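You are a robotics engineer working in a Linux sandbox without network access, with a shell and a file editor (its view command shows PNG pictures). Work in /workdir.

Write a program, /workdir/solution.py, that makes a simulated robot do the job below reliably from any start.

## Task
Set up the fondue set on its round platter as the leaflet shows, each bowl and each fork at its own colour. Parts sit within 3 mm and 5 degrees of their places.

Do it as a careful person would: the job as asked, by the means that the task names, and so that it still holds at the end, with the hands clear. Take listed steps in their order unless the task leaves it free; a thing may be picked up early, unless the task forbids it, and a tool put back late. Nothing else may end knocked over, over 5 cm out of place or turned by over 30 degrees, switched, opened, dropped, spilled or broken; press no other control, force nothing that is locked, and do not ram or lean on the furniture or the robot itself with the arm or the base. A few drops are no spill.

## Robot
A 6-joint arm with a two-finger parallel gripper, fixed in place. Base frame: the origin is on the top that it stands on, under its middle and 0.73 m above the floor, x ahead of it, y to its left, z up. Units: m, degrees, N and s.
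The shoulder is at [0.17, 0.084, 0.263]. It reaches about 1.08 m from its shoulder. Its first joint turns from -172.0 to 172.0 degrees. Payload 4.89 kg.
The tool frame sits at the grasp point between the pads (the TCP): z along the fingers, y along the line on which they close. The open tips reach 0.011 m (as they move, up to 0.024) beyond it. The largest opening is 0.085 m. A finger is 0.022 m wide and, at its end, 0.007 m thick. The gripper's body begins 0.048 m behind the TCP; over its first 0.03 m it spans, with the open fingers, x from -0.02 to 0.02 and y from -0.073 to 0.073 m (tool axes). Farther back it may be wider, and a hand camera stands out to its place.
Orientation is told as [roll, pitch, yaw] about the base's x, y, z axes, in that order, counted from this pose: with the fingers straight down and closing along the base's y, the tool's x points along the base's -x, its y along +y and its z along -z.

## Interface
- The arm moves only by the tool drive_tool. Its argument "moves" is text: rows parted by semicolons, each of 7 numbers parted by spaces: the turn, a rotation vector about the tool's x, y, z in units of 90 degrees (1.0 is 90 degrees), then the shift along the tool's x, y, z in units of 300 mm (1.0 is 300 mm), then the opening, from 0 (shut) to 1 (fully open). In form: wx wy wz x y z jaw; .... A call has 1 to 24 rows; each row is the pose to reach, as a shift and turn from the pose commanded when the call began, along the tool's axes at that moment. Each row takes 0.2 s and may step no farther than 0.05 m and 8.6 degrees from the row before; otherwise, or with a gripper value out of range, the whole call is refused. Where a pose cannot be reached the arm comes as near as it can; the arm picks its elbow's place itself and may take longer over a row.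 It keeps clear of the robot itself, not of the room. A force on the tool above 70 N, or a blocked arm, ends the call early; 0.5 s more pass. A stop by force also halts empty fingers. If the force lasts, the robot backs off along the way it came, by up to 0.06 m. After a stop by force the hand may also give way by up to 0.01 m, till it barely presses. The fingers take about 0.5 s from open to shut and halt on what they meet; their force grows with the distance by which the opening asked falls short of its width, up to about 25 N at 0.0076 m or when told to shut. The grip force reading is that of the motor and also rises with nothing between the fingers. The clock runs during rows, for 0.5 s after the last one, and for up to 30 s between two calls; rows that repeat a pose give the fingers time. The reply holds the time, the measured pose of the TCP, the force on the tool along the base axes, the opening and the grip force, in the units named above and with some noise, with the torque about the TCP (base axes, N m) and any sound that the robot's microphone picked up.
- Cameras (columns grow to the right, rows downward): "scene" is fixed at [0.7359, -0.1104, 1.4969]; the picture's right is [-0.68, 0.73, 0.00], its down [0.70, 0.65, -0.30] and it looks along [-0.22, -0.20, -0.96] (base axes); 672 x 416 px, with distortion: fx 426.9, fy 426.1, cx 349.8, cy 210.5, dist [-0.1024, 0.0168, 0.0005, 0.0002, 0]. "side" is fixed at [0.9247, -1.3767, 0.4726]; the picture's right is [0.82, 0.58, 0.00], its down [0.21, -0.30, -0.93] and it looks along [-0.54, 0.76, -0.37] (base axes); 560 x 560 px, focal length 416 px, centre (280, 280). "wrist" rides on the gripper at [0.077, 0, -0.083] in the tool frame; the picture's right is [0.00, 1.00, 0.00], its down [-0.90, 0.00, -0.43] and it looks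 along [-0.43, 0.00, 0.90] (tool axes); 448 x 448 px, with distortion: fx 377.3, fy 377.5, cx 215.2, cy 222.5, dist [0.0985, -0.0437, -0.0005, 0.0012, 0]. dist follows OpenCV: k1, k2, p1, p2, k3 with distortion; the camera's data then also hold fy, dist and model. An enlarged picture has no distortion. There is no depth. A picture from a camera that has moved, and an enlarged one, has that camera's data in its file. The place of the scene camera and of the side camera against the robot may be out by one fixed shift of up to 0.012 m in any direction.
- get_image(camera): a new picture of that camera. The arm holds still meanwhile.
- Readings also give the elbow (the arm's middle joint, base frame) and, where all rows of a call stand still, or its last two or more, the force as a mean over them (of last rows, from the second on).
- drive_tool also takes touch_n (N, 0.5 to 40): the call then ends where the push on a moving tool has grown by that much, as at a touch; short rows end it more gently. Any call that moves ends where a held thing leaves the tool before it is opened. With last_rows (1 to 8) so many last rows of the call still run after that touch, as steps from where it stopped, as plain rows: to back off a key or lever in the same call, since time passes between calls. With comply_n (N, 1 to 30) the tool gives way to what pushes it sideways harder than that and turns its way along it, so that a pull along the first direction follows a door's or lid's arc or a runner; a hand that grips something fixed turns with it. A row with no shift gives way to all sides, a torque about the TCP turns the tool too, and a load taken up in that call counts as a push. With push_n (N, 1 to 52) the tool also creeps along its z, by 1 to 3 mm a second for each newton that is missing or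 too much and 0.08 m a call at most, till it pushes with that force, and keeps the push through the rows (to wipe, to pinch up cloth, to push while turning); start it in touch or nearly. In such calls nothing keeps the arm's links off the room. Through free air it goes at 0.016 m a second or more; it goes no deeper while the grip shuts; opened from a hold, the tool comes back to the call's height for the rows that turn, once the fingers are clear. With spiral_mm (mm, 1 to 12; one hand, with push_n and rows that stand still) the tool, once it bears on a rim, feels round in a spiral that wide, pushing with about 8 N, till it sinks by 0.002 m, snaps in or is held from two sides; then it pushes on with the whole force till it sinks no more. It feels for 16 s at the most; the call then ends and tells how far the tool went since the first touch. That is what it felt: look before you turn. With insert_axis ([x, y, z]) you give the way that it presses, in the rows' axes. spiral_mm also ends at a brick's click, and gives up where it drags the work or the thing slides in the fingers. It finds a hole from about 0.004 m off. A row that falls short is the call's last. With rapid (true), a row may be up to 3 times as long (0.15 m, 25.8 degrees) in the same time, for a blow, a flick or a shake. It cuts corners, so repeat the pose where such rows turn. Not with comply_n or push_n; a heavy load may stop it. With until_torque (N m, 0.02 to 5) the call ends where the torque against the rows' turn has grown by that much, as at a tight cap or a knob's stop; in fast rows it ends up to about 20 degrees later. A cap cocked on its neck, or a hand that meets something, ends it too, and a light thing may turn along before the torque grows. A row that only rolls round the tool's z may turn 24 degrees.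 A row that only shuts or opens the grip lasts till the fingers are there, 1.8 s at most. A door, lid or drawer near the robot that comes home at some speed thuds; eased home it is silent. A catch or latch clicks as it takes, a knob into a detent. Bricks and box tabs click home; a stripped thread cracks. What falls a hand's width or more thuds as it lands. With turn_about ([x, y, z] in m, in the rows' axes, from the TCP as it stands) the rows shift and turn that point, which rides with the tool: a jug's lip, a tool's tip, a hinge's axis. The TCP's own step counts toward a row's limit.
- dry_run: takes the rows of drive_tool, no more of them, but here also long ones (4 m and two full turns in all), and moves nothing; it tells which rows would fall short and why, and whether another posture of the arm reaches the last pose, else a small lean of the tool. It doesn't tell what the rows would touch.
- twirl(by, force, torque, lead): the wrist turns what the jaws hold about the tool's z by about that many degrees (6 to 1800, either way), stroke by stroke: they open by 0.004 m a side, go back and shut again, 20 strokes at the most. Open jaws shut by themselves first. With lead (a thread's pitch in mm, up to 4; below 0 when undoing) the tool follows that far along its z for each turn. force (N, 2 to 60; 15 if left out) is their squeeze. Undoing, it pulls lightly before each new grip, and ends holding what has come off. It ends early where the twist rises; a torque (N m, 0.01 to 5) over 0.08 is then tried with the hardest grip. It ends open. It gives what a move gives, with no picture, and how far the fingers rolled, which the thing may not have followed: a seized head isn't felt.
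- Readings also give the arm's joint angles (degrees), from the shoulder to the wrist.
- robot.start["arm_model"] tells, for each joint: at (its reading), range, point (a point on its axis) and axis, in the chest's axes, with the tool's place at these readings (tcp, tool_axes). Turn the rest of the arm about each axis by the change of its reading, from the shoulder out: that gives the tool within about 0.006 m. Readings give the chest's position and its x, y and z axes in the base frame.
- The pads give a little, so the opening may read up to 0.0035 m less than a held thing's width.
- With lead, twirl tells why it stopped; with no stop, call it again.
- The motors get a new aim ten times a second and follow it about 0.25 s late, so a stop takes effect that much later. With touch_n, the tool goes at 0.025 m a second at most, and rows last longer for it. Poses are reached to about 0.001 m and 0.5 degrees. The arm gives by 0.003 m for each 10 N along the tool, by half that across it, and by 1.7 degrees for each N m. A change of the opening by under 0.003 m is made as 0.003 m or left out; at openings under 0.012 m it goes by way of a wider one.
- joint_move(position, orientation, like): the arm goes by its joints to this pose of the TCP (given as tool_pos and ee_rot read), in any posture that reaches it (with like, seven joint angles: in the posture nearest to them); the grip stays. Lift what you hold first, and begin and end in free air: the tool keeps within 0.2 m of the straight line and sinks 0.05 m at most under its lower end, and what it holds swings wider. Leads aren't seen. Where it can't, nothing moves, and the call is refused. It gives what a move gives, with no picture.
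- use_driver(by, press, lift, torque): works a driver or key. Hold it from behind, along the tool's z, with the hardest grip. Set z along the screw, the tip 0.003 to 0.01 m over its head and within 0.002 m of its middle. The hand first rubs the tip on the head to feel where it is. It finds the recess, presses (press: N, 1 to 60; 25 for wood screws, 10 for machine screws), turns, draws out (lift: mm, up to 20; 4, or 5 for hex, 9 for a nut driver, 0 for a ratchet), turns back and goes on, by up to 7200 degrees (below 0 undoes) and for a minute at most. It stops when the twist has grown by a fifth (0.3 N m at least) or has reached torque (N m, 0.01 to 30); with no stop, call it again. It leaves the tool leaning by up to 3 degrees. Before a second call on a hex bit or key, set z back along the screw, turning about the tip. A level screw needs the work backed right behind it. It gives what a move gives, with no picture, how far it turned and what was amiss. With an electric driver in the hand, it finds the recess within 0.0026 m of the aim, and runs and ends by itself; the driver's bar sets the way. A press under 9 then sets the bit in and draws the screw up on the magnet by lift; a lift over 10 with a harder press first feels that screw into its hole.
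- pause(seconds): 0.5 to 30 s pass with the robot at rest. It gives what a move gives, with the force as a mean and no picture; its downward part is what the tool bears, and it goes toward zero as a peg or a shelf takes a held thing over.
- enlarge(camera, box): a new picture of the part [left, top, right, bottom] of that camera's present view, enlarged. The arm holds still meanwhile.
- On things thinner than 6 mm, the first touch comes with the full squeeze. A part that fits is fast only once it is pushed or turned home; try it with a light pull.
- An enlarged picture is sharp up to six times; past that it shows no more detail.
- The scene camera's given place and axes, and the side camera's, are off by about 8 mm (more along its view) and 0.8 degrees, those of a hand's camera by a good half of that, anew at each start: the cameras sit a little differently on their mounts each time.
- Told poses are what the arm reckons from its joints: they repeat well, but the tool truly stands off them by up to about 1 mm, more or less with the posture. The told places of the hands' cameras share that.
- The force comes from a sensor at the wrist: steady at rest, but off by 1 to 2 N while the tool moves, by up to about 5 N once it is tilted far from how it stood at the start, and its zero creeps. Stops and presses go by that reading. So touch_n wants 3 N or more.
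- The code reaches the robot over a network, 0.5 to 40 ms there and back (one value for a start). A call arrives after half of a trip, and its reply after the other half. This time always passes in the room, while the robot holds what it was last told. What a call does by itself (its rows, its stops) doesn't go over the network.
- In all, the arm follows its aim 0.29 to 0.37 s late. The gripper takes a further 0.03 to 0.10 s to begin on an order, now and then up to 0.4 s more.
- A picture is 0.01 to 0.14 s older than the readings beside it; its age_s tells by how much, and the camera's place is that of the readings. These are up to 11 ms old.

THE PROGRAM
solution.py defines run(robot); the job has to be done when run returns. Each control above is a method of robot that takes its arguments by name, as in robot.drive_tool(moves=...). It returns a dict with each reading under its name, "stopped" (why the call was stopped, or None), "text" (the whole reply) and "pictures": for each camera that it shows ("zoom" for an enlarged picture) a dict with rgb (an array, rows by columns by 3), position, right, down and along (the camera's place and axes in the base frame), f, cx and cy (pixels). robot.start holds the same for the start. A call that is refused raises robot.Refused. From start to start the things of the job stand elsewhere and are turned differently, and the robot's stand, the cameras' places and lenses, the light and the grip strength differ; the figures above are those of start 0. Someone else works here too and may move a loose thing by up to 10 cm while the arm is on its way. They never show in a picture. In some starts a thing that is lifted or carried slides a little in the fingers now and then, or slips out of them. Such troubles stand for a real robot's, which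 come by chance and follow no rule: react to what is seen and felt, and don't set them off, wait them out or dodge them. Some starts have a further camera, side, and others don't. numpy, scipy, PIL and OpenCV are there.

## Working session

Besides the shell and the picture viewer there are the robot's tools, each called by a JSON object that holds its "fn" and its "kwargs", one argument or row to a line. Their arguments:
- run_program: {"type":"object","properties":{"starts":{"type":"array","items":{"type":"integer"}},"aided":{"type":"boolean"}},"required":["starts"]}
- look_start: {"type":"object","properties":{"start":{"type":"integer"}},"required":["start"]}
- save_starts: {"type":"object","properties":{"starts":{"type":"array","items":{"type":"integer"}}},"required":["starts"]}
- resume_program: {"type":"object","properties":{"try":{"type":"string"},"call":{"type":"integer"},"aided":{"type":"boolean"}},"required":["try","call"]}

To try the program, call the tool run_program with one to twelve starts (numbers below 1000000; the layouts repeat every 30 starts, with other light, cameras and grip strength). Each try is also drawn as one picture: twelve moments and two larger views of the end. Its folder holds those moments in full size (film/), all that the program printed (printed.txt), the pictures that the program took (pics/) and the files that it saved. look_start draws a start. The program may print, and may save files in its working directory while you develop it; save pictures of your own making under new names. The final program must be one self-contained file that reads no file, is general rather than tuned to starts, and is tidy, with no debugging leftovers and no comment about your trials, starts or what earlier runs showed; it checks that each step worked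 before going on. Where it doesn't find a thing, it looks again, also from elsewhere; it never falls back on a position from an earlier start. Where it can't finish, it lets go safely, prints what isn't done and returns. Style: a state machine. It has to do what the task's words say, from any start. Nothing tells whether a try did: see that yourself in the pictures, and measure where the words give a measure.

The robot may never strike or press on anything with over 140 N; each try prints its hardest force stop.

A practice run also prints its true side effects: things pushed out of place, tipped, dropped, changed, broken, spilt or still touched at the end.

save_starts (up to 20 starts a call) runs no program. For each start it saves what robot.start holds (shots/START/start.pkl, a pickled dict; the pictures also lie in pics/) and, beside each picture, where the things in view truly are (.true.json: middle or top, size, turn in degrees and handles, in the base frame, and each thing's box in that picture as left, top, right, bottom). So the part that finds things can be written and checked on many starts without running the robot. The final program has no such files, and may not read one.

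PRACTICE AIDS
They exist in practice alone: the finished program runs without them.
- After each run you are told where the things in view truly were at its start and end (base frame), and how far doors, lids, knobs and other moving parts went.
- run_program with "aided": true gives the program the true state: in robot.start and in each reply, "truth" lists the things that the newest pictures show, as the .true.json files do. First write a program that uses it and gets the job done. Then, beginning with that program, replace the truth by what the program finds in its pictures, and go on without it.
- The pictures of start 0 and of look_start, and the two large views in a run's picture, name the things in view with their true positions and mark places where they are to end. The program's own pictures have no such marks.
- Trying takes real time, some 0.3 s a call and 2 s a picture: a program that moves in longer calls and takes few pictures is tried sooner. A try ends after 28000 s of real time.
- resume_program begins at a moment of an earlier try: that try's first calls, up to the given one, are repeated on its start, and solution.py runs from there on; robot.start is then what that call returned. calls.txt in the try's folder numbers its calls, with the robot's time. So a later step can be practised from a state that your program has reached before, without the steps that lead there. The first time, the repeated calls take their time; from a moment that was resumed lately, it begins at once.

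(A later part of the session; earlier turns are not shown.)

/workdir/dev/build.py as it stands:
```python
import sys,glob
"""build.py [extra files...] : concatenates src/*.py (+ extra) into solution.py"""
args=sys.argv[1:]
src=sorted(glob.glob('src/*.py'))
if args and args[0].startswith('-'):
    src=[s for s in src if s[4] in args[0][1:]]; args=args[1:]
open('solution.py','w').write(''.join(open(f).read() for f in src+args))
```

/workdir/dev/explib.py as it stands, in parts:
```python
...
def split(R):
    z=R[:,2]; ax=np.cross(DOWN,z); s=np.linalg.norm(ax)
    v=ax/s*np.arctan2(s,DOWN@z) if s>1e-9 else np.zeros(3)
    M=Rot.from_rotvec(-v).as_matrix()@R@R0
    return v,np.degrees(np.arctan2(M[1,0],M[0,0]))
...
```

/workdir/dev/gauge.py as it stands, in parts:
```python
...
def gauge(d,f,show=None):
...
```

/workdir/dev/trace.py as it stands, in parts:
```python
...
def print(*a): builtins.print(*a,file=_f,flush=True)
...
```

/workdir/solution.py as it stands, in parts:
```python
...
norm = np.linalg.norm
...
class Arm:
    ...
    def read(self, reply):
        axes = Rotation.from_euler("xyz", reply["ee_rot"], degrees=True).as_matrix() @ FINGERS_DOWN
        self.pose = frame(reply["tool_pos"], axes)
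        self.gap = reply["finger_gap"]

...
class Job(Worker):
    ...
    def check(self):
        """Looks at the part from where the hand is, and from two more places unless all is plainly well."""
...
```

{"fn": "run_program", "kwargs": {
  "starts": [242,243,244,245,246,247,248,249,250,251,252,253]
}}

```text
start 242: the program ran to its end; ended at 1630 s after 929 calls; force stops 0; side effects: none; picture: runs/047_start242/film.png
truly, at the start (base frame, m): fondue platter middle [0.254, -0.482, 0.041], turned 86.0 degrees; spirit burner middle [0.394, -0.196, 0.023], turned 170.0 degrees; burner top middle [0.307, -0.264, 0.02], turned 90.0 degrees; iron pot stand middle [0.365, -0.739, 0.052], turned 92.0 degrees; fondue pot middle [0.135, -0.859, 0.05], turned 118.0 degrees; splash ring middle [0.384, -0.917, 0.022], turned 160.0 degrees; red sauce bowl middle [0.307, -0.112, 0.026], turned 90.0 degrees; red fondue fork middle [0.2, -0.17, 0.123], turned 90.0 degrees; yellow sauce bowl middle [0.497, -0.21, 0.018], turned 55.0 degrees; yellow fondue fork middle [0.199, -0.05, 0.123], turned 90.0 degrees; green sauce bowl middle [0.265, -0.013, 0.026], turned 139.0 degrees; green fondue fork middle [0.2, -0.25, 0.123], turned 90.0 degrees; blue sauce bowl middle [0.384, -0.041, 0.026], turned 89.0 degrees; blue fondue fork middle [0.199, -0.09, 0.123], turned 90.0 degrees; white sauce bowl middle [0.395, -0.112, 0.026], turned 90.0 degrees; white fondue fork middle [0.2, -0.13, 0.123], turned 90.0 degrees
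truly, at the end (base frame, m): fondue platter middle [0.254, -0.482, 0.041], turned 86.0 degrees; spirit burner middle [0.254, -0.482, 0.037], turned 167.0 degrees; burner top middle [0.255, -0.482, 0.057], turned 86.0 degrees; iron pot stand middle [0.255, -0.483, 0.066], turned 86.0 degrees; fondue pot middle [0.28, -0.443, 0.145], turned 57.0 degrees; splash ring middle [0.254, -0.483, 0.195], turned 146.0 degrees; red sauce bowl middle [0.147, -0.475, 0.04], turned 27.0 degrees; red fondue fork middle [0.152, -0.413, 0.137], turned 80.0 degrees; yellow sauce bowl middle [0.207, -0.385, 0.04], turned 22.0 degrees; yellow fondue fork middle [0.265, -0.357, 0.137], turned 86.0 degrees; green sauce bowl middle [0.315, -0.393, 0.04], turned 121.0 degrees; green fondue fork middle [0.365, -0.425, 0.137], turned 79.0 degrees; blue sauce bowl middle [0.362, -0.49, 0.04], turned 70.0 degrees; blue fondue fork middle [0.361, -0.552, 0.137], turned 85.0 degrees; white sauce bowl middle [0.302, -0.578, 0.04], turned 132.0 degrees; white fondue fork middle [0.249, -0.608, 0.137], turned 86.0 degrees
The fondue set is set up.
OWN [('red', np.float64(3.6), 1), ('purple', np.float64(3.82), 1), ('white', np.float64(3.96), 1), ('blue', np.float64(1.88), 2), ('yellow', np.float64(4.1), 1), ('green', np.float64(3.46), 2)] steps 231

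start 243: the program ran to its end; ended at 1491 s after 878 calls; force stops 0; side effects: none; picture: runs/047_start243/film.png
truly, at the start (base frame, m): fondue platter middle [0.322, -0.47, 0.041], turned 91.0 degrees; spirit burner middle [0.431, -0.262, 0.023], turned 89.0 degrees; burner top middle [0.343, -0.261, 0.02], turned 89.0 degrees; iron pot stand middle [0.464, -0.771, 0.05], turned -6.0 degrees; fondue pot middle [0.188, -0.886, 0.051], turned -174.0 degrees; splash ring middle [0.415, -0.916, 0.022], turned 86.0 degrees; red sauce bowl middle [0.346, -0.109, 0.026], turned 89.0 degrees; red fondue fork middle [0.237, -0.165, 0.123], turned 89.0 degrees; yellow sauce bowl middle [0.432, -0.186, 0.026], turned 89.0 degrees; yellow fondue fork middle [0.239, -0.045, 0.123], turned 89.0 degrees; green sauce bowl middle [0.347, -0.033, 0.026], turned 89.0 degrees; green fondue fork middle [0.236, -0.245, 0.123], turned 89.0 degrees; blue sauce bowl middle [0.518, -0.064, 0.018], turned 108.0 degrees; blue fondue fork middle [0.239, -0.085, 0.123], turned 89.0 degrees; white sauce bowl middle [0.519, -0.153, 0.018], turned 95.0 degrees; white fondue fork middle [0.238, -0.125, 0.123], turned 89.0 degrees
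truly, at the end (base frame, m): fondue platter middle [0.322, -0.47, 0.041], turned 91.0 degrees; spirit burner middle [0.322, -0.47, 0.037], turned 90.0 degrees; burner top middle [0.322, -0.47, 0.057], turned 91.0 degrees; iron pot stand middle [0.323, -0.47, 0.066], turned -29.0 degrees; fondue pot middle [0.346, -0.428, 0.145], turned 61.0 degrees; splash ring middle [0.322, -0.47, 0.195], turned 90.0 degrees; red sauce bowl middle [0.214, -0.471, 0.04], turned 30.0 degrees; red fondue fork middle [0.215, -0.408, 0.137], turned 100.0 degrees; yellow sauce bowl middle [0.267, -0.378, 0.04], turned 15.0 degrees; yellow fondue fork middle [0.322, -0.344, 0.137], turned 91.0 degrees; green sauce bowl middle [0.375, -0.376, 0.04], turned 15.0 degrees; green fondue fork middle [0.432, -0.406, 0.137], turned 90.0 degrees; blue sauce bowl middle [0.43, -0.468, 0.04], turned 110.0 degrees; blue fondue fork middle [0.43, -0.532, 0.137], turned 93.0 degrees; white sauce bowl middle [0.377, -0.563, 0.04], turned 110.0 degrees; white fondue fork middle [0.325, -0.597, 0.137], turned 94.0 degrees
The fondue set is set up.
OWN [('red', np.float64(3.41), 1), ('purple', np.float64(3.56), 2), ('white', np.float64(2.03), 2), ('blue', np.float64(1.49), 1), ('yellow', np.float64(1.49), 2), ('green', np.float64(1.6), 1)] steps 223

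start 244: the program ran to its end; ended at 1082 s after 675 calls; force stops 0; side effects: none; picture: runs/047_start244/film.png
truly, at the start (base frame, m): fondue platter middle [0.298, -0.475, 0.041], turned 88.0 degrees; spirit burner middle [0.443, -0.263, 0.023], turned 90.0 degrees; burner top middle [0.355, -0.263, 0.02], turned 90.0 degrees; iron pot stand middle [0.493, -0.718, 0.047], turned 178.0 degrees; fondue pot middle [0.188, -0.797, 0.051], turned 179.0 degrees; splash ring middle [0.461, -0.917, 0.022], turned 105.0 degrees; red sauce bowl middle [0.355, -0.111, 0.026], turned 90.0 degrees; red fondue fork middle [0.247, -0.17, 0.123], turned 90.0 degrees; yellow sauce bowl middle [0.443, -0.187, 0.026], turned 90.0 degrees; yellow fondue fork middle [0.247, -0.05, 0.123], turned 90.0 degrees; green sauce bowl middle [0.321, -0.021, 0.026], turned 132.0 degrees; green fondue fork middle [0.247, -0.25, 0.123], turned 90.0 degrees; blue sauce bowl middle [0.443, -0.035, 0.026], turned 90.0 degrees; blue fondue fork middle [0.247, -0.09, 0.123], turned 90.0 degrees; white sauce bowl middle [0.443, -0.111, 0.026], turned 90.0 degrees; white fondue fork middle [0.247, -0.13, 0.123], turned 90.0 degrees
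truly, at the end (base frame, m): fondue platter middle [0.298, -0.475, 0.041], turned 88.0 degrees; spirit burner middle [0.298, -0.476, 0.037], turned 88.0 degrees; burner top middle [0.298, -0.475, 0.057], turned 89.0 degrees; iron pot stand middle [0.298, -0.476, 0.066], turned -152.0 degrees; fondue pot middle [0.322, -0.435, 0.145], turned 59.0 degrees; splash ring middle [0.298, -0.476, 0.195], turned 89.0 degrees; red sauce bowl middle [0.19, -0.472, 0.04], turned 29.0 degrees; red fondue fork middle [0.193, -0.409, 0.137], turned 89.0 degrees; yellow sauce bowl middle [0.246, -0.381, 0.04], turned 13.0 degrees; yellow fondue fork middle [0.304, -0.35, 0.137], turned 80.0 degrees; green sauce bowl middle [0.354, -0.384, 0.04], turned 116.0 degrees; green fondue fork middle [0.41, -0.416, 0.137], turned 88.0 degrees; blue sauce bowl middle [0.406, -0.479, 0.04], turned 88.0 degrees; blue fondue fork middle [0.403, -0.541, 0.137], turned 89.0 degrees; white sauce bowl middle [0.349, -0.57, 0.04], turned 29.0 degrees; white fondue fork middle [0.297, -0.601, 0.137], turned 89.0 degrees
STRAIGHTEN: there is no free way
The fondue set is set up.
OWN [('red', np.float64(3.6), 2), ('purple', np.float64(2.92), 1), ('white', np.float64(3.24), 1), ('blue', np.float64(3.22), 1), ('yellow', np.float64(3.83), 2), ('green', np.float64(1.49), 1)] steps 184

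start 245: the program ran to its end; ended at 1138 s after 690 calls; force stops 0; side effects: none; picture: runs/047_start245/film.png
truly, at the start (base frame, m): fondue platter middle [0.301, -0.483, 0.041], turned 86.0 degrees; spirit burner middle [0.531, -0.201, 0.015], turned 21.0 degrees; burner top middle [0.355, -0.263, 0.02], turned 90.0 degrees; iron pot stand middle [0.502, -0.759, 0.047], turned 40.0 degrees; fondue pot middle [0.167, -0.821, 0.051], turned 173.0 degrees; splash ring middle [0.432, -0.934, 0.022], turned 5.0 degrees; red sauce bowl middle [0.333, -0.109, 0.026], turned 179.0 degrees; red fondue fork middle [0.247, -0.17, 0.123], turned 90.0 degrees; yellow sauce bowl middle [0.443, -0.187, 0.026], turned 90.0 degrees; yellow fondue fork middle [0.246, -0.05, 0.123], turned 90.0 degrees; green sauce bowl middle [0.355, -0.035, 0.026], turned 90.0 degrees; green fondue fork middle [0.247, -0.25, 0.123], turned 90.0 degrees; blue sauce bowl middle [0.462, -0.019, 0.026], turned 73.0 degrees; blue fondue fork middle [0.247, -0.09, 0.123], turned 90.0 degrees; white sauce bowl middle [0.463, -0.109, 0.026], turned -82.0 degrees; white fondue fork middle [0.247, -0.13, 0.123], turned 90.0 degrees
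truly, at the end (base frame, m): fondue platter middle [0.301, -0.483, 0.041], turned 86.0 degrees; spirit burner middle [0.302, -0.484, 0.037], turned 18.0 degrees; burner top middle [0.301, -0.483, 0.057], turned 86.0 degrees; iron pot stand middle [0.301, -0.483, 0.066], turned 86.0 degrees; fondue pot middle [0.329, -0.444, 0.145], turned 55.0 degrees; splash ring middle [0.301, -0.483, 0.195], turned 26.0 degrees; red sauce bowl middle [0.194, -0.477, 0.04], turned 85.0 degrees; red fondue fork middle [0.195, -0.413, 0.137], turned 87.0 degrees; yellow sauce bowl middle [0.253, -0.387, 0.04], turned 12.0 degrees; yellow fondue fork middle [0.31, -0.358, 0.137], turned 86.0 degrees; green sauce bowl middle [0.361, -0.394, 0.04], turned 11.0 degrees; green fondue fork middle [0.416, -0.427, 0.137], turned 86.0 degrees; blue sauce bowl middle [0.409, -0.491, 0.04], turned 70.0 degrees; blue fondue fork middle [0.408, -0.553, 0.137], turned 86.0 degrees; white sauce bowl middle [0.349, -0.58, 0.04], turned -26.0 degrees; white fondue fork middle [0.291, -0.609, 0.137], turned 86.0 degrees
The fondue set is set up.
OWN [('red', np.float64(1.83), 1), ('purple', np.float64(1.15), 1), ('white', np.float64(3.43), 1), ('blue', np.float64(3.05), 1), ('yellow', np.float64(1.36), 1), ('green', np.float64(2.94), 1)] steps 188

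start 246: the program ran to its end; ended at 1947 s after 1125 calls; force stops 0; side effects: none; picture: runs/047_start246/film.png
truly, at the start (base frame, m): fondue platter middle [0.249, -0.467, 0.041], turned 90.0 degrees; spirit burner middle [0.395, -0.264, 0.023], turned 90.0 degrees; burner top middle [0.307, -0.264, 0.02], turned 90.0 degrees; iron pot stand middle [0.382, -0.732, 0.052], turned 90.0 degrees; fondue pot middle [0.157, -0.851, 0.05], turned 113.0 degrees; splash ring middle [0.436, -0.886, 0.022], turned 178.0 degrees; red sauce bowl middle [0.307, -0.112, 0.026], turned 90.0 degrees; red fondue fork middle [0.2, -0.17, 0.123], turned 90.0 degrees; yellow sauce bowl middle [0.455, -0.175, 0.022], turned -121.0 degrees; yellow fondue fork middle [0.2, -0.05, 0.123], turned 90.0 degrees; green sauce bowl middle [0.262, -0.018, 0.026], turned 91.0 degrees; green fondue fork middle [0.2, -0.25, 0.123], turned 90.0 degrees; blue sauce bowl middle [0.389, -0.065, 0.026], turned -16.0 degrees; blue fondue fork middle [0.2, -0.09, 0.123], turned 90.0 degrees; white sauce bowl middle [0.477, -0.082, 0.018], turned -19.0 degrees; white fondue fork middle [0.2, -0.13, 0.123], turned 90.0 degrees
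truly, at the end (base frame, m): fondue platter middle [0.236, -0.494, 0.041], turned 91.0 degrees; spirit burner middle [0.235, -0.494, 0.037], turned 77.0 degrees; burner top middle [0.236, -0.494, 0.057], turned 136.0 degrees; iron pot stand middle [0.236, -0.495, 0.066], turned 91.0 degrees; fondue pot middle [0.259, -0.454, 0.145], turned 60.0 degrees; splash ring middle [0.235, -0.496, 0.195], turned 146.0 degrees; red sauce bowl middle [0.128, -0.496, 0.04], turned 46.0 degrees; red fondue fork middle [0.123, -0.433, 0.137], turned 92.0 degrees; yellow sauce bowl middle [0.18, -0.402, 0.04], turned -121.0 degrees; yellow fondue fork middle [0.235, -0.368, 0.137], turned 91.0 degrees; green sauce bowl middle [0.289, -0.401, 0.04], turned 77.0 degrees; green fondue fork middle [0.345, -0.43, 0.137], turned 85.0 degrees; blue sauce bowl middle [0.344, -0.493, 0.04], turned 16.0 degrees; blue fondue fork middle [0.347, -0.556, 0.137], turned 86.0 degrees; white sauce bowl middle [0.291, -0.587, 0.04], turned -1.0 degrees; white fondue fork middle [0.239, -0.62, 0.137], turned 89.0 degrees
CARRY: stopped in row 13: the held thing left the tool; the commanded pose is now the measured one
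The fondue set is set up.
OWN [('red', np.float64(3.59), 1), ('purple', np.float64(3.69), 2), ('white', np.float64(1.85), 2), ('blue', np.float64(2.16), 1), ('yellow', np.float64(1.73), 1), ('green', np.float64(2.75), 3)] steps 280

start 247: the program ran to its end; ended at 1346 s after 792 calls; force stops 0; side effects: none; picture: runs/047_start247/film.png
truly, at the start (base frame, m): fondue platter middle [0.268, -0.474, 0.041], turned 87.0 degrees; spirit burner middle [0.475, -0.131, 0.015], turned -75.0 degrees; burner top middle [0.307, -0.264, 0.02], turned 90.0 degrees; iron pot stand middle [0.372, -0.751, 0.052], turned 91.0 degrees; fondue pot middle [0.214, -0.813, 0.05], turned 91.0 degrees; splash ring middle [0.374, -0.912, 0.022], turned 91.0 degrees; red sauce bowl middle [0.307, -0.112, 0.026], turned 90.0 degrees; red fondue fork middle [0.2, -0.17, 0.123], turned 90.0 degrees; yellow sauce bowl middle [0.395, -0.188, 0.026], turned 90.0 degrees; yellow fondue fork middle [0.2, -0.05, 0.123], turned 90.0 degrees; green sauce bowl middle [0.278, -0.022, 0.026], turned 74.0 degrees; green fondue fork middle [0.2, -0.25, 0.123], turned 90.0 degrees; blue sauce bowl middle [0.395, -0.036, 0.026], turned 90.0 degrees; blue fondue fork middle [0.2, -0.09, 0.123], turned 90.0 degrees; white sauce bowl middle [0.395, -0.112, 0.026], turned 90.0 degrees; white fondue fork middle [0.2, -0.13, 0.123], turned 90.0 degrees
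truly, at the end (base frame, m): fondue platter middle [0.268, -0.474, 0.041], turned 87.0 degrees; spirit burner middle [0.268, -0.475, 0.037], turned -93.0 degrees; burner top middle [0.269, -0.474, 0.057], turned 132.0 degrees; iron pot stand middle [0.269, -0.474, 0.066], turned 87.0 degrees; fondue pot middle [0.295, -0.434, 0.145], turned 58.0 degrees; splash ring middle [0.269, -0.474, 0.195], turned 87.0 degrees; red sauce bowl middle [0.161, -0.469, 0.04], turned 13.0 degrees; red fondue fork middle [0.165, -0.406, 0.137], turned 87.0 degrees; yellow sauce bowl middle [0.219, -0.379, 0.04], turned 12.0 degrees; yellow fondue fork middle [0.276, -0.348, 0.137], turned 87.0 degrees; green sauce bowl middle [0.327, -0.383, 0.04], turned 73.0 degrees; green fondue fork middle [0.382, -0.416, 0.137], turned 89.0 degrees; blue sauce bowl middle [0.377, -0.479, 0.04], turned 87.0 degrees; blue fondue fork middle [0.377, -0.542, 0.137], turned 87.0 degrees; white sauce bowl middle [0.318, -0.569, 0.04], turned 72.0 degrees; white fondue fork middle [0.264, -0.6, 0.137], turned 88.0 degrees
The fondue set is set up.
OWN [('red', np.float64(3.33), 1), ('purple', np.float64(2.4), 2), ('white', np.float64(1.36), 1), ('blue', np.float64(3.6), 1), ('yellow', np.float64(2.0), 1), ('green', np.float64(1.56), 1)] steps 202

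start 248: the program ran to its end; ended at 1568 s after 897 calls; force stops 0; side effects: none; picture: runs/047_start248/film.png
truly, at the start (base frame, m): fondue platter middle [0.248, -0.483, 0.041], turned 92.0 degrees; spirit burner middle [0.395, -0.264, 0.023], turned 90.0 degrees; burner top middle [0.482, -0.186, 0.012], turned -5.0 degrees; iron pot stand middle [0.35, -0.756, 0.052], turned 95.0 degrees; fondue pot middle [0.171, -0.867, 0.05], turned -99.0 degrees; splash ring middle [0.394, -0.922, 0.022], turned 132.0 degrees; red sauce bowl middle [0.307, -0.112, 0.026], turned 90.0 degrees; red fondue fork middle [0.2, -0.17, 0.123], turned 90.0 degrees; yellow sauce bowl middle [0.395, -0.188, 0.026], turned 90.0 degrees; yellow fondue fork middle [0.2, -0.05, 0.123], turned 90.0 degrees; green sauce bowl middle [0.307, -0.036, 0.026], turned 90.0 degrees; green fondue fork middle [0.2, -0.25, 0.123], turned 90.0 degrees; blue sauce bowl middle [0.406, -0.018, 0.026], turned -167.0 degrees; blue fondue fork middle [0.2, -0.09, 0.123], turned 90.0 degrees; white sauce bowl middle [0.395, -0.112, 0.026], turned 90.0 degrees; white fondue fork middle [0.2, -0.13, 0.123], turned 90.0 degrees
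truly, at the end (base frame, m): fondue platter middle [0.249, -0.483, 0.041], turned 92.0 degrees; spirit burner middle [0.249, -0.483, 0.037], turned 92.0 degrees; burner top middle [0.248, -0.483, 0.057], turned 2.0 degrees; iron pot stand middle [0.249, -0.484, 0.066], turned 92.0 degrees; fondue pot middle [0.27, -0.441, 0.145], turned 63.0 degrees; splash ring middle [0.248, -0.484, 0.195], turned 92.0 degrees; red sauce bowl middle [0.14, -0.488, 0.04], turned 33.0 degrees; red fondue fork middle [0.139, -0.424, 0.137], turned 92.0 degrees; yellow sauce bowl middle [0.191, -0.392, 0.043], turned 35.0 degrees; yellow fondue fork middle [0.241, -0.357, 0.137], turned 92.0 degrees; green sauce bowl middle [0.298, -0.388, 0.04], turned 17.0 degrees; green fondue fork middle [0.358, -0.416, 0.137], turned 90.0 degrees; blue sauce bowl middle [0.356, -0.479, 0.04], turned -180.0 degrees; blue fondue fork middle [0.361, -0.542, 0.137], turned 92.0 degrees; white sauce bowl middle [0.307, -0.574, 0.04], turned 125.0 degrees; white fondue fork middle [0.254, -0.609, 0.137], turned 92.0 degrees
STRAIGHTEN: there is no free way
The fondue set is set up.
OWN [('red', np.float64(3.42), 1), ('purple', np.float64(3.74), 2), ('white', np.float64(0.81), 1), ('blue', np.float64(1.79), 2), ('yellow', np.float64(3.98), 1), ('green', np.float64(4.54), 2)] steps 233

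start 249: the program ran to its end; ended at 1261 s after 762 calls; force stops 0; side effects: none; picture: runs/047_start249/film.png
truly, at the start (base frame, m): fondue platter middle [0.308, -0.43, 0.041], turned 95.0 degrees; spirit burner middle [0.443, -0.213, 0.023], turned 90.0 degrees; burner top middle [0.355, -0.213, 0.02], turned 90.0 degrees; iron pot stand middle [0.42, -0.698, 0.052], turned 91.0 degrees; fondue pot middle [0.207, -0.824, 0.051], turned -111.0 degrees; splash ring middle [0.474, -0.874, 0.022], turned -93.0 degrees; red sauce bowl middle [0.355, -0.061, 0.026], turned 90.0 degrees; red fondue fork middle [0.247, -0.12, 0.123], turned 90.0 degrees; yellow sauce bowl middle [0.443, -0.137, 0.026], turned 90.0 degrees; yellow fondue fork middle [0.247, 0.0, 0.123], turned 90.0 degrees; green sauce bowl middle [0.355, 0.015, 0.026], turned 90.0 degrees; green fondue fork middle [0.247, -0.2, 0.123], turned 90.0 degrees; blue sauce bowl middle [0.458, 0.039, 0.026], turned -100.0 degrees; blue fondue fork middle [0.247, -0.04, 0.123], turned 90.0 degrees; white sauce bowl middle [0.547, -0.101, 0.018], turned 140.0 degrees; white fondue fork middle [0.247, -0.08, 0.123], turned 90.0 degrees
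truly, at the end (base frame, m): fondue platter middle [0.308, -0.43, 0.041], turned 95.0 degrees; spirit burner middle [0.308, -0.43, 0.037], turned 125.0 degrees; burner top middle [0.308, -0.43, 0.057], turned 95.0 degrees; iron pot stand middle [0.308, -0.431, 0.066], turned 95.0 degrees; fondue pot middle [0.328, -0.387, 0.145], turned 65.0 degrees; splash ring middle [0.308, -0.43, 0.195], turned -145.0 degrees; red sauce bowl middle [0.2, -0.439, 0.04], turned 36.0 degrees; red fondue fork middle [0.195, -0.377, 0.137], turned 89.0 degrees; yellow sauce bowl middle [0.246, -0.342, 0.04], turned -25.0 degrees; yellow fondue fork middle [0.299, -0.304, 0.137], turned 95.0 degrees; green sauce bowl middle [0.354, -0.333, 0.04], turned 20.0 degrees; green fondue fork middle [0.409, -0.358, 0.137], turned 95.0 degrees; blue sauce bowl middle [0.416, -0.421, 0.04], turned -92.0 degrees; blue fondue fork middle [0.424, -0.482, 0.137], turned 92.0 degrees; white sauce bowl middle [0.369, -0.519, 0.04], turned 115.0 degrees; white fondue fork middle [0.321, -0.555, 0.137], turned 103.0 degrees
LIFT: stopped in row 5: the held thing left the tool; the commanded pose is now the measured one
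The fondue set is set up.
OWN [('red', np.float64(1.81), 1), ('purple', np.float64(3.58), 1), ('white', np.float64(4.11), 1), ('blue', np.float64(3.31), 1), ('yellow', np.float64(3.64), 1), ('green', np.float64(3.14), 1)] steps 202

start 250: the program ran to its end; ended at 1081 s after 675 calls; force stops 0; side effects: none; picture: runs/047_start250/film.png
truly, at the start (base frame, m): fondue platter middle [0.307, -0.483, 0.041], turned 92.0 degrees; spirit burner middle [0.443, -0.263, 0.023], turned 90.0 degrees; burner top middle [0.524, -0.193, 0.012], turned -109.0 degrees; iron pot stand middle [0.431, -0.737, 0.052], turned 92.0 degrees; fondue pot middle [0.213, -0.85, 0.051], turned -79.0 degrees; splash ring middle [0.436, -0.898, 0.022], turned 92.0 degrees; red sauce bowl middle [0.355, -0.111, 0.026], turned 90.0 degrees; red fondue fork middle [0.247, -0.17, 0.123], turned 90.0 degrees; yellow sauce bowl middle [0.443, -0.187, 0.026], turned 90.0 degrees; yellow fondue fork middle [0.247, -0.05, 0.123], turned 90.0 degrees; green sauce bowl middle [0.307, -0.028, 0.026], turned -27.0 degrees; green fondue fork middle [0.247, -0.25, 0.123], turned 90.0 degrees; blue sauce bowl middle [0.491, -0.026, 0.024], turned -82.0 degrees; blue fondue fork middle [0.247, -0.09, 0.123], turned 90.0 degrees; white sauce bowl middle [0.443, -0.111, 0.026], turned 90.0 degrees; white fondue fork middle [0.247, -0.13, 0.123], turned 90.0 degrees
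truly, at the end (base frame, m): fondue platter middle [0.307, -0.483, 0.041], turned 92.0 degrees; spirit burner middle [0.307, -0.484, 0.037], turned 107.0 degrees; burner top middle [0.308, -0.484, 0.057], turned -133.0 degrees; iron pot stand middle [0.307, -0.484, 0.066], turned 92.0 degrees; fondue pot middle [0.33, -0.441, 0.145], turned 62.0 degrees; splash ring middle [0.308, -0.483, 0.195], turned 93.0 degrees; red sauce bowl middle [0.199, -0.488, 0.04], turned 17.0 degrees; red fondue fork middle [0.193, -0.425, 0.137], turned 92.0 degrees; yellow sauce bowl middle [0.249, -0.393, 0.04], turned 17.0 degrees; yellow fondue fork middle [0.304, -0.358, 0.137], turned 93.0 degrees; green sauce bowl middle [0.358, -0.388, 0.04], turned -55.0 degrees; green fondue fork middle [0.416, -0.416, 0.137], turned 92.0 degrees; blue sauce bowl middle [0.415, -0.479, 0.04], turned -110.0 degrees; blue fondue fork middle [0.421, -0.542, 0.137], turned 92.0 degrees; white sauce bowl middle [0.365, -0.574, 0.04], turned 127.0 degrees; white fondue fork middle [0.314, -0.609, 0.137], turned 93.0 degrees
LIFT: stopped in row 5: the held thing left the tool; the commanded pose is now the measured one
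The fondue set is set up.
OWN [('red', np.float64(3.6), 1), ('purple', np.float64(3.32), 1), ('white', np.float64(3.16), 1), ('blue', np.float64(3.6), 1), ('yellow', np.float64(3.6), 1), ('green', np.float64(3.41), 1)] steps 189

start 251: the program ran to its end; ended at 1112 s after 665 calls; force stops 0; side effects: none; picture: runs/047_start251/film.png
truly, at the start (base frame, m): fondue platter middle [0.321, -0.473, 0.041], turned 90.0 degrees; spirit burner middle [0.432, -0.212, 0.023], turned -90.0 degrees; burner top middle [0.355, -0.263, 0.02], turned 90.0 degrees; iron pot stand middle [0.429, -0.758, 0.052], turned 83.0 degrees; fondue pot middle [0.232, -0.845, 0.051], turned -106.0 degrees; splash ring middle [0.469, -0.923, 0.022], turned -16.0 degrees; red sauce bowl middle [0.355, -0.111, 0.026], turned 90.0 degrees; red fondue fork middle [0.247, -0.17, 0.123], turned 90.0 degrees; yellow sauce bowl middle [0.527, -0.171, 0.018], turned -103.0 degrees; yellow fondue fork middle [0.247, -0.05, 0.123], turned 90.0 degrees; green sauce bowl middle [0.311, -0.028, 0.026], turned -159.0 degrees; green fondue fork middle [0.247, -0.25, 0.123], turned 90.0 degrees; blue sauce bowl middle [0.443, -0.035, 0.026], turned 90.0 degrees; blue fondue fork middle [0.247, -0.09, 0.123], turned 90.0 degrees; white sauce bowl middle [0.443, -0.111, 0.026], turned 90.0 degrees; white fondue fork middle [0.247, -0.13, 0.123], turned 90.0 degrees
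truly, at the end (base frame, m): fondue platter middle [0.321, -0.473, 0.041], turned 90.0 degrees; spirit burner middle [0.321, -0.473, 0.037], turned -105.0 degrees; burner top middle [0.321, -0.473, 0.057], turned 90.0 degrees; iron pot stand middle [0.321, -0.473, 0.066], turned 90.0 degrees; fondue pot middle [0.345, -0.432, 0.145], turned 60.0 degrees; splash ring middle [0.321, -0.473, 0.195], turned 30.0 degrees; red sauce bowl middle [0.213, -0.473, 0.04], turned 30.0 degrees; red fondue fork middle [0.209, -0.41, 0.137], turned 90.0 degrees; yellow sauce bowl middle [0.267, -0.38, 0.04], turned -118.0 degrees; yellow fondue fork middle [0.323, -0.347, 0.137], turned 92.0 degrees; green sauce bowl middle [0.376, -0.379, 0.04], turned -174.0 degrees; green fondue fork middle [0.433, -0.41, 0.137], turned 90.0 degrees; blue sauce bowl middle [0.429, -0.473, 0.04], turned 90.0 degrees; blue fondue fork middle [0.432, -0.536, 0.137], turned 91.0 degrees; white sauce bowl middle [0.376, -0.566, 0.04], turned 120.0 degrees; white fondue fork middle [0.324, -0.599, 0.137], turned 90.0 degrees
The fondue set is set up.
OWN [('red', np.float64(3.53), 1), ('purple', np.float64(3.22), 1), ('white', np.float64(3.66), 1), ('blue', np.float64(1.77), 1), ('yellow', np.float64(3.15), 1), ('green', np.float64(3.82), 1)] steps 182

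start 252: the program ran to its end; ended at 1372 s after 811 calls; force stops 0; side effects: none; picture: runs/047_start252/film.png
truly, at the start (base frame, m): fondue platter middle [0.268, -0.473, 0.041], turned 88.0 degrees; spirit burner middle [0.475, -0.194, 0.015], turned 97.0 degrees; burner top middle [0.307, -0.264, 0.02], turned 90.0 degrees; iron pot stand middle [0.44, -0.739, 0.049], turned -102.0 degrees; fondue pot middle [0.166, -0.782, 0.05], turned -87.0 degrees; splash ring middle [0.433, -0.92, 0.022], turned -16.0 degrees; red sauce bowl middle [0.307, -0.112, 0.026], turned 90.0 degrees; red fondue fork middle [0.2, -0.17, 0.123], turned 90.0 degrees; yellow sauce bowl middle [0.395, -0.188, 0.026], turned 90.0 degrees; yellow fondue fork middle [0.2, -0.05, 0.123], turned 90.0 degrees; green sauce bowl middle [0.262, -0.037, 0.026], turned -1.0 degrees; green fondue fork middle [0.2, -0.25, 0.123], turned 90.0 degrees; blue sauce bowl middle [0.433, -0.037, 0.026], turned 171.0 degrees; blue fondue fork middle [0.2, -0.09, 0.123], turned 90.0 degrees; white sauce bowl middle [0.395, -0.112, 0.026], turned 90.0 degrees; white fondue fork middle [0.2, -0.13, 0.123], turned 90.0 degrees
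truly, at the end (base frame, m): fondue platter middle [0.268, -0.473, 0.041], turned 88.0 degrees; spirit burner middle [0.268, -0.473, 0.037], turned 65.0 degrees; burner top middle [0.267, -0.473, 0.057], turned 43.0 degrees; iron pot stand middle [0.268, -0.473, 0.066], turned -152.0 degrees; fondue pot middle [0.293, -0.432, 0.145], turned 58.0 degrees; splash ring middle [0.268, -0.472, 0.195], turned -91.0 degrees; red sauce bowl middle [0.16, -0.47, 0.04], turned 44.0 degrees; red fondue fork middle [0.158, -0.406, 0.137], turned 88.0 degrees; yellow sauce bowl middle [0.216, -0.378, 0.04], turned 14.0 degrees; yellow fondue fork middle [0.273, -0.347, 0.137], turned 88.0 degrees; green sauce bowl middle [0.324, -0.381, 0.04], turned -15.0 degrees; green fondue fork middle [0.381, -0.413, 0.137], turned 88.0 degrees; blue sauce bowl middle [0.376, -0.476, 0.04], turned -171.0 degrees; blue fondue fork middle [0.376, -0.539, 0.137], turned 88.0 degrees; white sauce bowl middle [0.319, -0.568, 0.04], turned 133.0 degrees; white fondue fork middle [0.266, -0.599, 0.137], turned 88.0 degrees
GRASP: the pot is not between the fingers
The fondue set is set up.
OWN [('red', np.float64(3.36), 1), ('purple', np.float64(3.75), 1), ('white', np.float64(3.63), 1), ('blue', np.float64(1.75), 1), ('yellow', np.float64(1.63), 1), ('green', np.float64(3.34), 2)] steps 209

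start 253: the program ran to its end; ended at 1115 s after 699 calls; force stops 0; side effects: none; picture: runs/047_start253/film.png
truly, at the start (base frame, m): fondue platter middle [0.299, -0.477, 0.041], turned 87.0 degrees; spirit burner middle [0.443, -0.263, 0.023], turned 90.0 degrees; burner top middle [0.528, -0.232, 0.012], turned 118.0 degrees; iron pot stand middle [0.503, -0.724, 0.05], turned -9.0 degrees; fondue pot middle [0.224, -0.868, 0.051], turned -78.0 degrees; splash ring middle [0.409, -0.906, 0.022], turned 171.0 degrees; red sauce bowl middle [0.355, -0.111, 0.026], turned 90.0 degrees; red fondue fork middle [0.247, -0.17, 0.123], turned 90.0 degrees; yellow sauce bowl middle [0.443, -0.187, 0.026], turned 90.0 degrees; yellow fondue fork middle [0.247, -0.05, 0.123], turned 90.0 degrees; green sauce bowl middle [0.327, -0.023, 0.026], turned -35.0 degrees; green fondue fork middle [0.247, -0.25, 0.123], turned 90.0 degrees; blue sauce bowl middle [0.443, -0.035, 0.026], turned 90.0 degrees; blue fondue fork middle [0.247, -0.09, 0.123], turned 90.0 degrees; white sauce bowl middle [0.443, -0.111, 0.026], turned 90.0 degrees; white fondue fork middle [0.247, -0.13, 0.123], turned 90.0 degrees
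truly, at the end (base frame, m): fondue platter middle [0.299, -0.477, 0.041], turned 87.0 degrees; spirit burner middle [0.298, -0.477, 0.037], turned 87.0 degrees; burner top middle [0.299, -0.477, 0.057], turned 132.0 degrees; iron pot stand middle [0.299, -0.477, 0.066], turned -32.0 degrees; fondue pot middle [0.325, -0.437, 0.145], turned 56.0 degrees; splash ring middle [0.299, -0.477, 0.195], turned -154.0 degrees; red sauce bowl middle [0.191, -0.471, 0.04], turned 27.0 degrees; red fondue fork middle [0.195, -0.408, 0.137], turned 86.0 degrees; yellow sauce bowl middle [0.25, -0.381, 0.04], turned 12.0 degrees; yellow fondue fork middle [0.307, -0.351, 0.137], turned 93.0 degrees; green sauce bowl middle [0.359, -0.387, 0.04], turned -55.0 degrees; green fondue fork middle [0.413, -0.42, 0.137], turned 86.0 degrees; blue sauce bowl middle [0.406, -0.482, 0.04], turned 88.0 degrees; blue fondue fork middle [0.406, -0.546, 0.137], turned 86.0 degrees; white sauce bowl middle [0.348, -0.572, 0.04], turned 88.0 degrees; white fondue fork middle [0.293, -0.603, 0.137], turned 87.0 degrees
LIFT: stopped in row 5: the held thing left the tool; the commanded pose is now the measured one
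The fondue set is set up.
OWN [('red', np.float64(1.27), 1), ('purple', np.float64(3.18), 1), ('white', np.float64(1.67), 1), ('blue', np.float64(2.11), 1), ('yellow', np.float64(1.95), 1), ('green', np.float64(2.08), 1)] steps 186
```

```bash
cd /workdir && python3 dev/build.py && cmp solution.py tmp/solution_047.py
cat > tmp/m047.txt <<'E'
242|254 482 86|254 482|255 482|255 483 86|280 443 57|254 483 146|147 475|152 413|207 385|265 357|315 393|365 425|362 490|361 552|302 578|249 608
243|322 470 91|322 470|322 470|323 470 -29|346 428 61|322 470 90|214 471|215 408|267 378|322 344|375 376|432 406|430 468|430 532|377 563|325 597
244|298 475 88|298 476|298 475|298 476 -152|322 435 59|298 476 89|190 472|193 409|246 381|304 350|354 384|410 416|406 479|403 541|349 570|297 601
245|301 483 86|302 484|301 483|301 483 86|329 444 55|301 483 26|194 477|195 413|253 387|310 358|361 394|416 427|409 491|408 553|349 580|291 609
246|236 494 91|235 494|236 494|236 495 91|259 454 60|235 496 146|128 496|123 433|180 402|235 368|289 401|345 430|344 493|347 556|291 587|239 620
247|268 474 87|268 475|269 474|269 474 87|295 434 58|269 474 87|161 469|165 406|219 379|276 348|327 383|382 416|377 479|377 542|318 569|264 600
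248|249 483 92|249 483|248 483|249 484 92|270 441 63|248 484 92|140 488|139 424|191 392|241 357|298 388|358 416|356 479|361 542|307 574|254 609
249|308 430 95|308 430|308 430|308 431 95|328 387 65|308 430 -145|200 439|195 377|246 342|299 304|354 333|409 358|416 421|424 482|369 519|321 555
250|307 483 92|307 484|308 484|307 484 92|330 441 62|308 483 93|199 488|193 425|249 393|304 358|358 388|416 416|415 479|421 542|365 574|314 609
251|321 473 90|321 473|321 473|321 473 90|345 432 60|321 473 30|213 473|209 410|267 380|323 347|376 379|433 410|429 473|432 536|376 566|324 599
252|268 473 88|268 473|267 473|268 473 -152|293 432 58|268 472 -91|160 470|158 406|216 378|273 347|324 381|381 413|376 476|376 539|319 568|266 599
253|299 477 87|298 477|299 477|299 477 -32|325 437 56|299 477 -154|191 471|195 408|250 381|307 351|359 387|413 420|406 482|406 546|348 572|293 603
E
python3 dev/measure.py tmp/m047.txt
cat > dev/gaugeall.py <<'E'
import sys,re
src=open('dev/gauge.py').read().split("if __name__")[0]; exec(src)
allr=[]
for l in open(sys.argv[2]):
    f=[np.array(x.split(),float) for x in l.split('|')]; s=int(f[0][0]); d=f'runs/{sys.argv[1]}_start{s}'
    own=dict((c,float(v)) for c,v in re.findall(r"\('(\w+)', np.float64\(([\d.]+)\)",open(d+'/printed.txt').read()))
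    o=gauge(d,f,f'tmp/g{s}.png'); allr+=[(s,c,own.get(c),r) for c,r in o.items()]
    print(s,' '.join(f'{c[:2]}:--' if r is None else f"{c[:2]}:{norm(r['mid']):.2f}(mo{norm(r['mouth']):.1f} c{own.get(c,0):.1f} r{r['res']:.1f})" for c,r in o.items()),flush=True)
pickle.dump(allr,open(f'tmp/gauge{sys.argv[1]}.pkl','wb'))
E
python3 dev/gaugeall.py 047 tmp/m047.txt
```

```text
242 burner 0.0 top 1.0 stand 1.4/0.0 pot 1.3/1.0 ring 1.0/0.0 bowls max 1.1 forks [2.6 2.3 2.7 2.8 3.8]
243 burner 0.0 top 0.0 stand 1.0/0.2 pot 0.7/0.2 ring 0.0/-0.8 bowls max 0.7 forks [2.7 1.7 2.  1.8 1.9]
244 burner 1.0 top 0.0 stand 1.0/-0.3 pot 1.4/0.7 ring 1.0/0.7 bowls max 1.2 forks [2.  2.5 1.5 2.  2.6]
245 burner 1.4 top 0.0 stand 0.0/-0.3 pot 0.6/-1.3 ring 0.0/-0.3 bowls max 1.2 forks [1.4 1.  2.3 2.4 2. ]
246 burner 1.0 top 0.0 stand 1.0/0.2 pot 1.9/-0.8 ring 2.2/-4.8 bowls max 1.1 forks [3.4 0.7 1.  1.4 1.4]
247 burner 1.0 top 1.0 stand 1.0/-0.3 pot 1.7/0.7 ring 1.0/-0.3 bowls max 1.4 forks [2.8 2.2 2.4 3.2 1.9]
248 burner 0.0 top 1.0 stand 1.0/-0.5 pot 1.1/0.5 ring 1.4/-0.5 bowls max 1.4 forks [1.8 2.6 3.  1.1 0.6]
249 burner 0.0 top 0.0 stand 1.0/0.2 pot 0.6/0.2 ring 0.0/0.2 bowls max 0.8 forks [0.9 1.6 2.3 2.8 2.6]
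250 burner 1.0 top 1.4 stand 1.0/-0.3 pot 0.6/-0.3 ring 1.0/0.7 bowls max 1.1 forks [2.7 2.2 2.8 2.7 1.9]
251 burner 0.0 top 0.0 stand 0.0/-0.1 pot 0.6/-0.1 ring 0.0/-0.1 bowls max 1.5 forks [3.1 2.2 3.3 2.1 2.8]
252 burner 0.0 top 1.0 stand 0.0/-0.5 pot 0.5/-0.5 ring 1.0/0.5 bowls max 0.7 forks [3.1 1.7 2.5 0.9 1.3]
253 burner 1.0 top 0.0 stand 0.0/1.0 pot 0.9/-0.9 ring 0.0/-0.9 bowls max 1.3 forks [1.4 1.4 2.  1.7 0.8]
forks mean 2.11 sd 0.73 max 3.8, over 3: 7 of 60
242 re:2.41(mo2.2 c3.6 r0.2) pu:2.51(mo1.9 c3.8 r0.4) wh:2.91(mo2.5 c4.0 r0.1) bl:1.64(mo1.6 c1.9 r0.2) ye:2.52(mo1.8 c4.1 r0.2) gr:2.49(mo2.0 c3.5 r0.3)
243 re:2.49(mo2.0 c3.4 r0.5) pu:2.47(mo1.8 c3.6 r0.3) wh:1.34(mo2.1 c2.0 r0.2) bl:1.86(mo1.6 c1.5 r0.5) ye:1.34(mo1.3 c1.5 r0.4) gr:1.32(mo1.6 c1.6 r0.1)
244 re:2.60(mo2.3 c3.6 r0.4) pu:2.35(mo2.1 c2.9 r0.4) wh:2.44(mo2.2 c3.2 r0.5) bl:2.41(mo2.0 c3.2 r0.2) ye:2.52(mo1.9 c3.8 r0.3) gr:1.28(mo1.3 c1.5 r0.3)
245 re:1.67(mo1.4 c1.8 r0.3) pu:1.28(mo1.4 c1.1 r0.4) wh:2.37(mo2.1 c3.4 r0.4) bl:2.38(mo2.0 c3.0 r0.3) ye:1.19(mo1.0 c1.4 r0.1) gr:2.24(mo2.0 c2.9 r0.3)
246 re:2.33(mo2.1 c3.6 r0.4) pu:2.35(mo2.0 c3.7 r0.3) wh:1.62(mo1.8 c1.9 r0.3) bl:1.54(mo1.6 c2.2 r0.5) ye:1.21(mo1.1 c1.7 r0.2) gr:1.11(mo0.8 c2.8 r0.5)
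247 re:2.52(mo2.1 c3.3 r0.4) pu:1.89(mo1.5 c2.4 r0.1) wh:1.48(mo1.8 c1.4 r0.2) bl:2.38(mo2.0 c3.6 r0.5) ye:1.39(mo1.1 c2.0 r0.1) gr:1.19(mo1.3 c1.6 r0.5)
248 re:2.79(mo2.7 c3.4 r0.5) pu:2.50(mo2.2 c3.7 r0.4) wh:0.75(mo1.3 c0.8 r0.4) bl:1.40(mo1.4 c1.8 r0.4) ye:2.78(mo2.3 c4.0 r0.2) gr:2.89(mo2.4 c4.5 r0.3)
249 re:1.57(mo1.6 c1.8 r0.4) pu:2.64(mo2.1 c3.6 r0.0) wh:2.38(mo2.4 c4.1 r0.3) bl:1.92(mo1.6 c3.3 r0.2) ye:2.45(mo1.9 c3.6 r0.4) gr:2.52(mo2.0 c3.1 r0.1)
250 re:2.66(mo2.2 c3.6 r0.5) pu:2.41(mo2.0 c3.3 r0.3) wh:2.40(mo2.3 c3.2 r0.4) bl:2.42(mo2.0 c3.6 r0.3) ye:2.32(mo1.7 c3.6 r0.4) gr:2.43(mo2.2 c3.4 r0.1)
251 re:2.25(mo1.6 c3.5 r0.5) pu:2.31(mo1.7 c3.2 r0.1) wh:2.38(mo2.7 c3.7 r0.4) bl:-- ye:2.42(mo1.9 c3.1 r0.2) gr:2.65(mo2.3 c3.8 r0.3)
252 re:2.51(mo2.0 c3.4 r0.4) pu:2.68(mo2.8 c3.8 r0.5) wh:2.60(mo2.4 c3.6 r0.1) bl:1.52(mo1.4 c1.8 r0.4) ye:1.43(mo1.2 c1.6 r0.0) gr:2.39(mo2.1 c3.3 r0.3)
253 re:1.51(mo1.7 c1.3 r0.3) pu:2.49(mo2.2 c3.2 r0.5) wh:1.83(mo1.9 c1.7 r0.3) bl:1.76(mo1.6 c2.1 r0.3) ye:1.36(mo1.2 c1.9 r0.2) gr:1.68(mo1.8 c2.1 r0.3)
```

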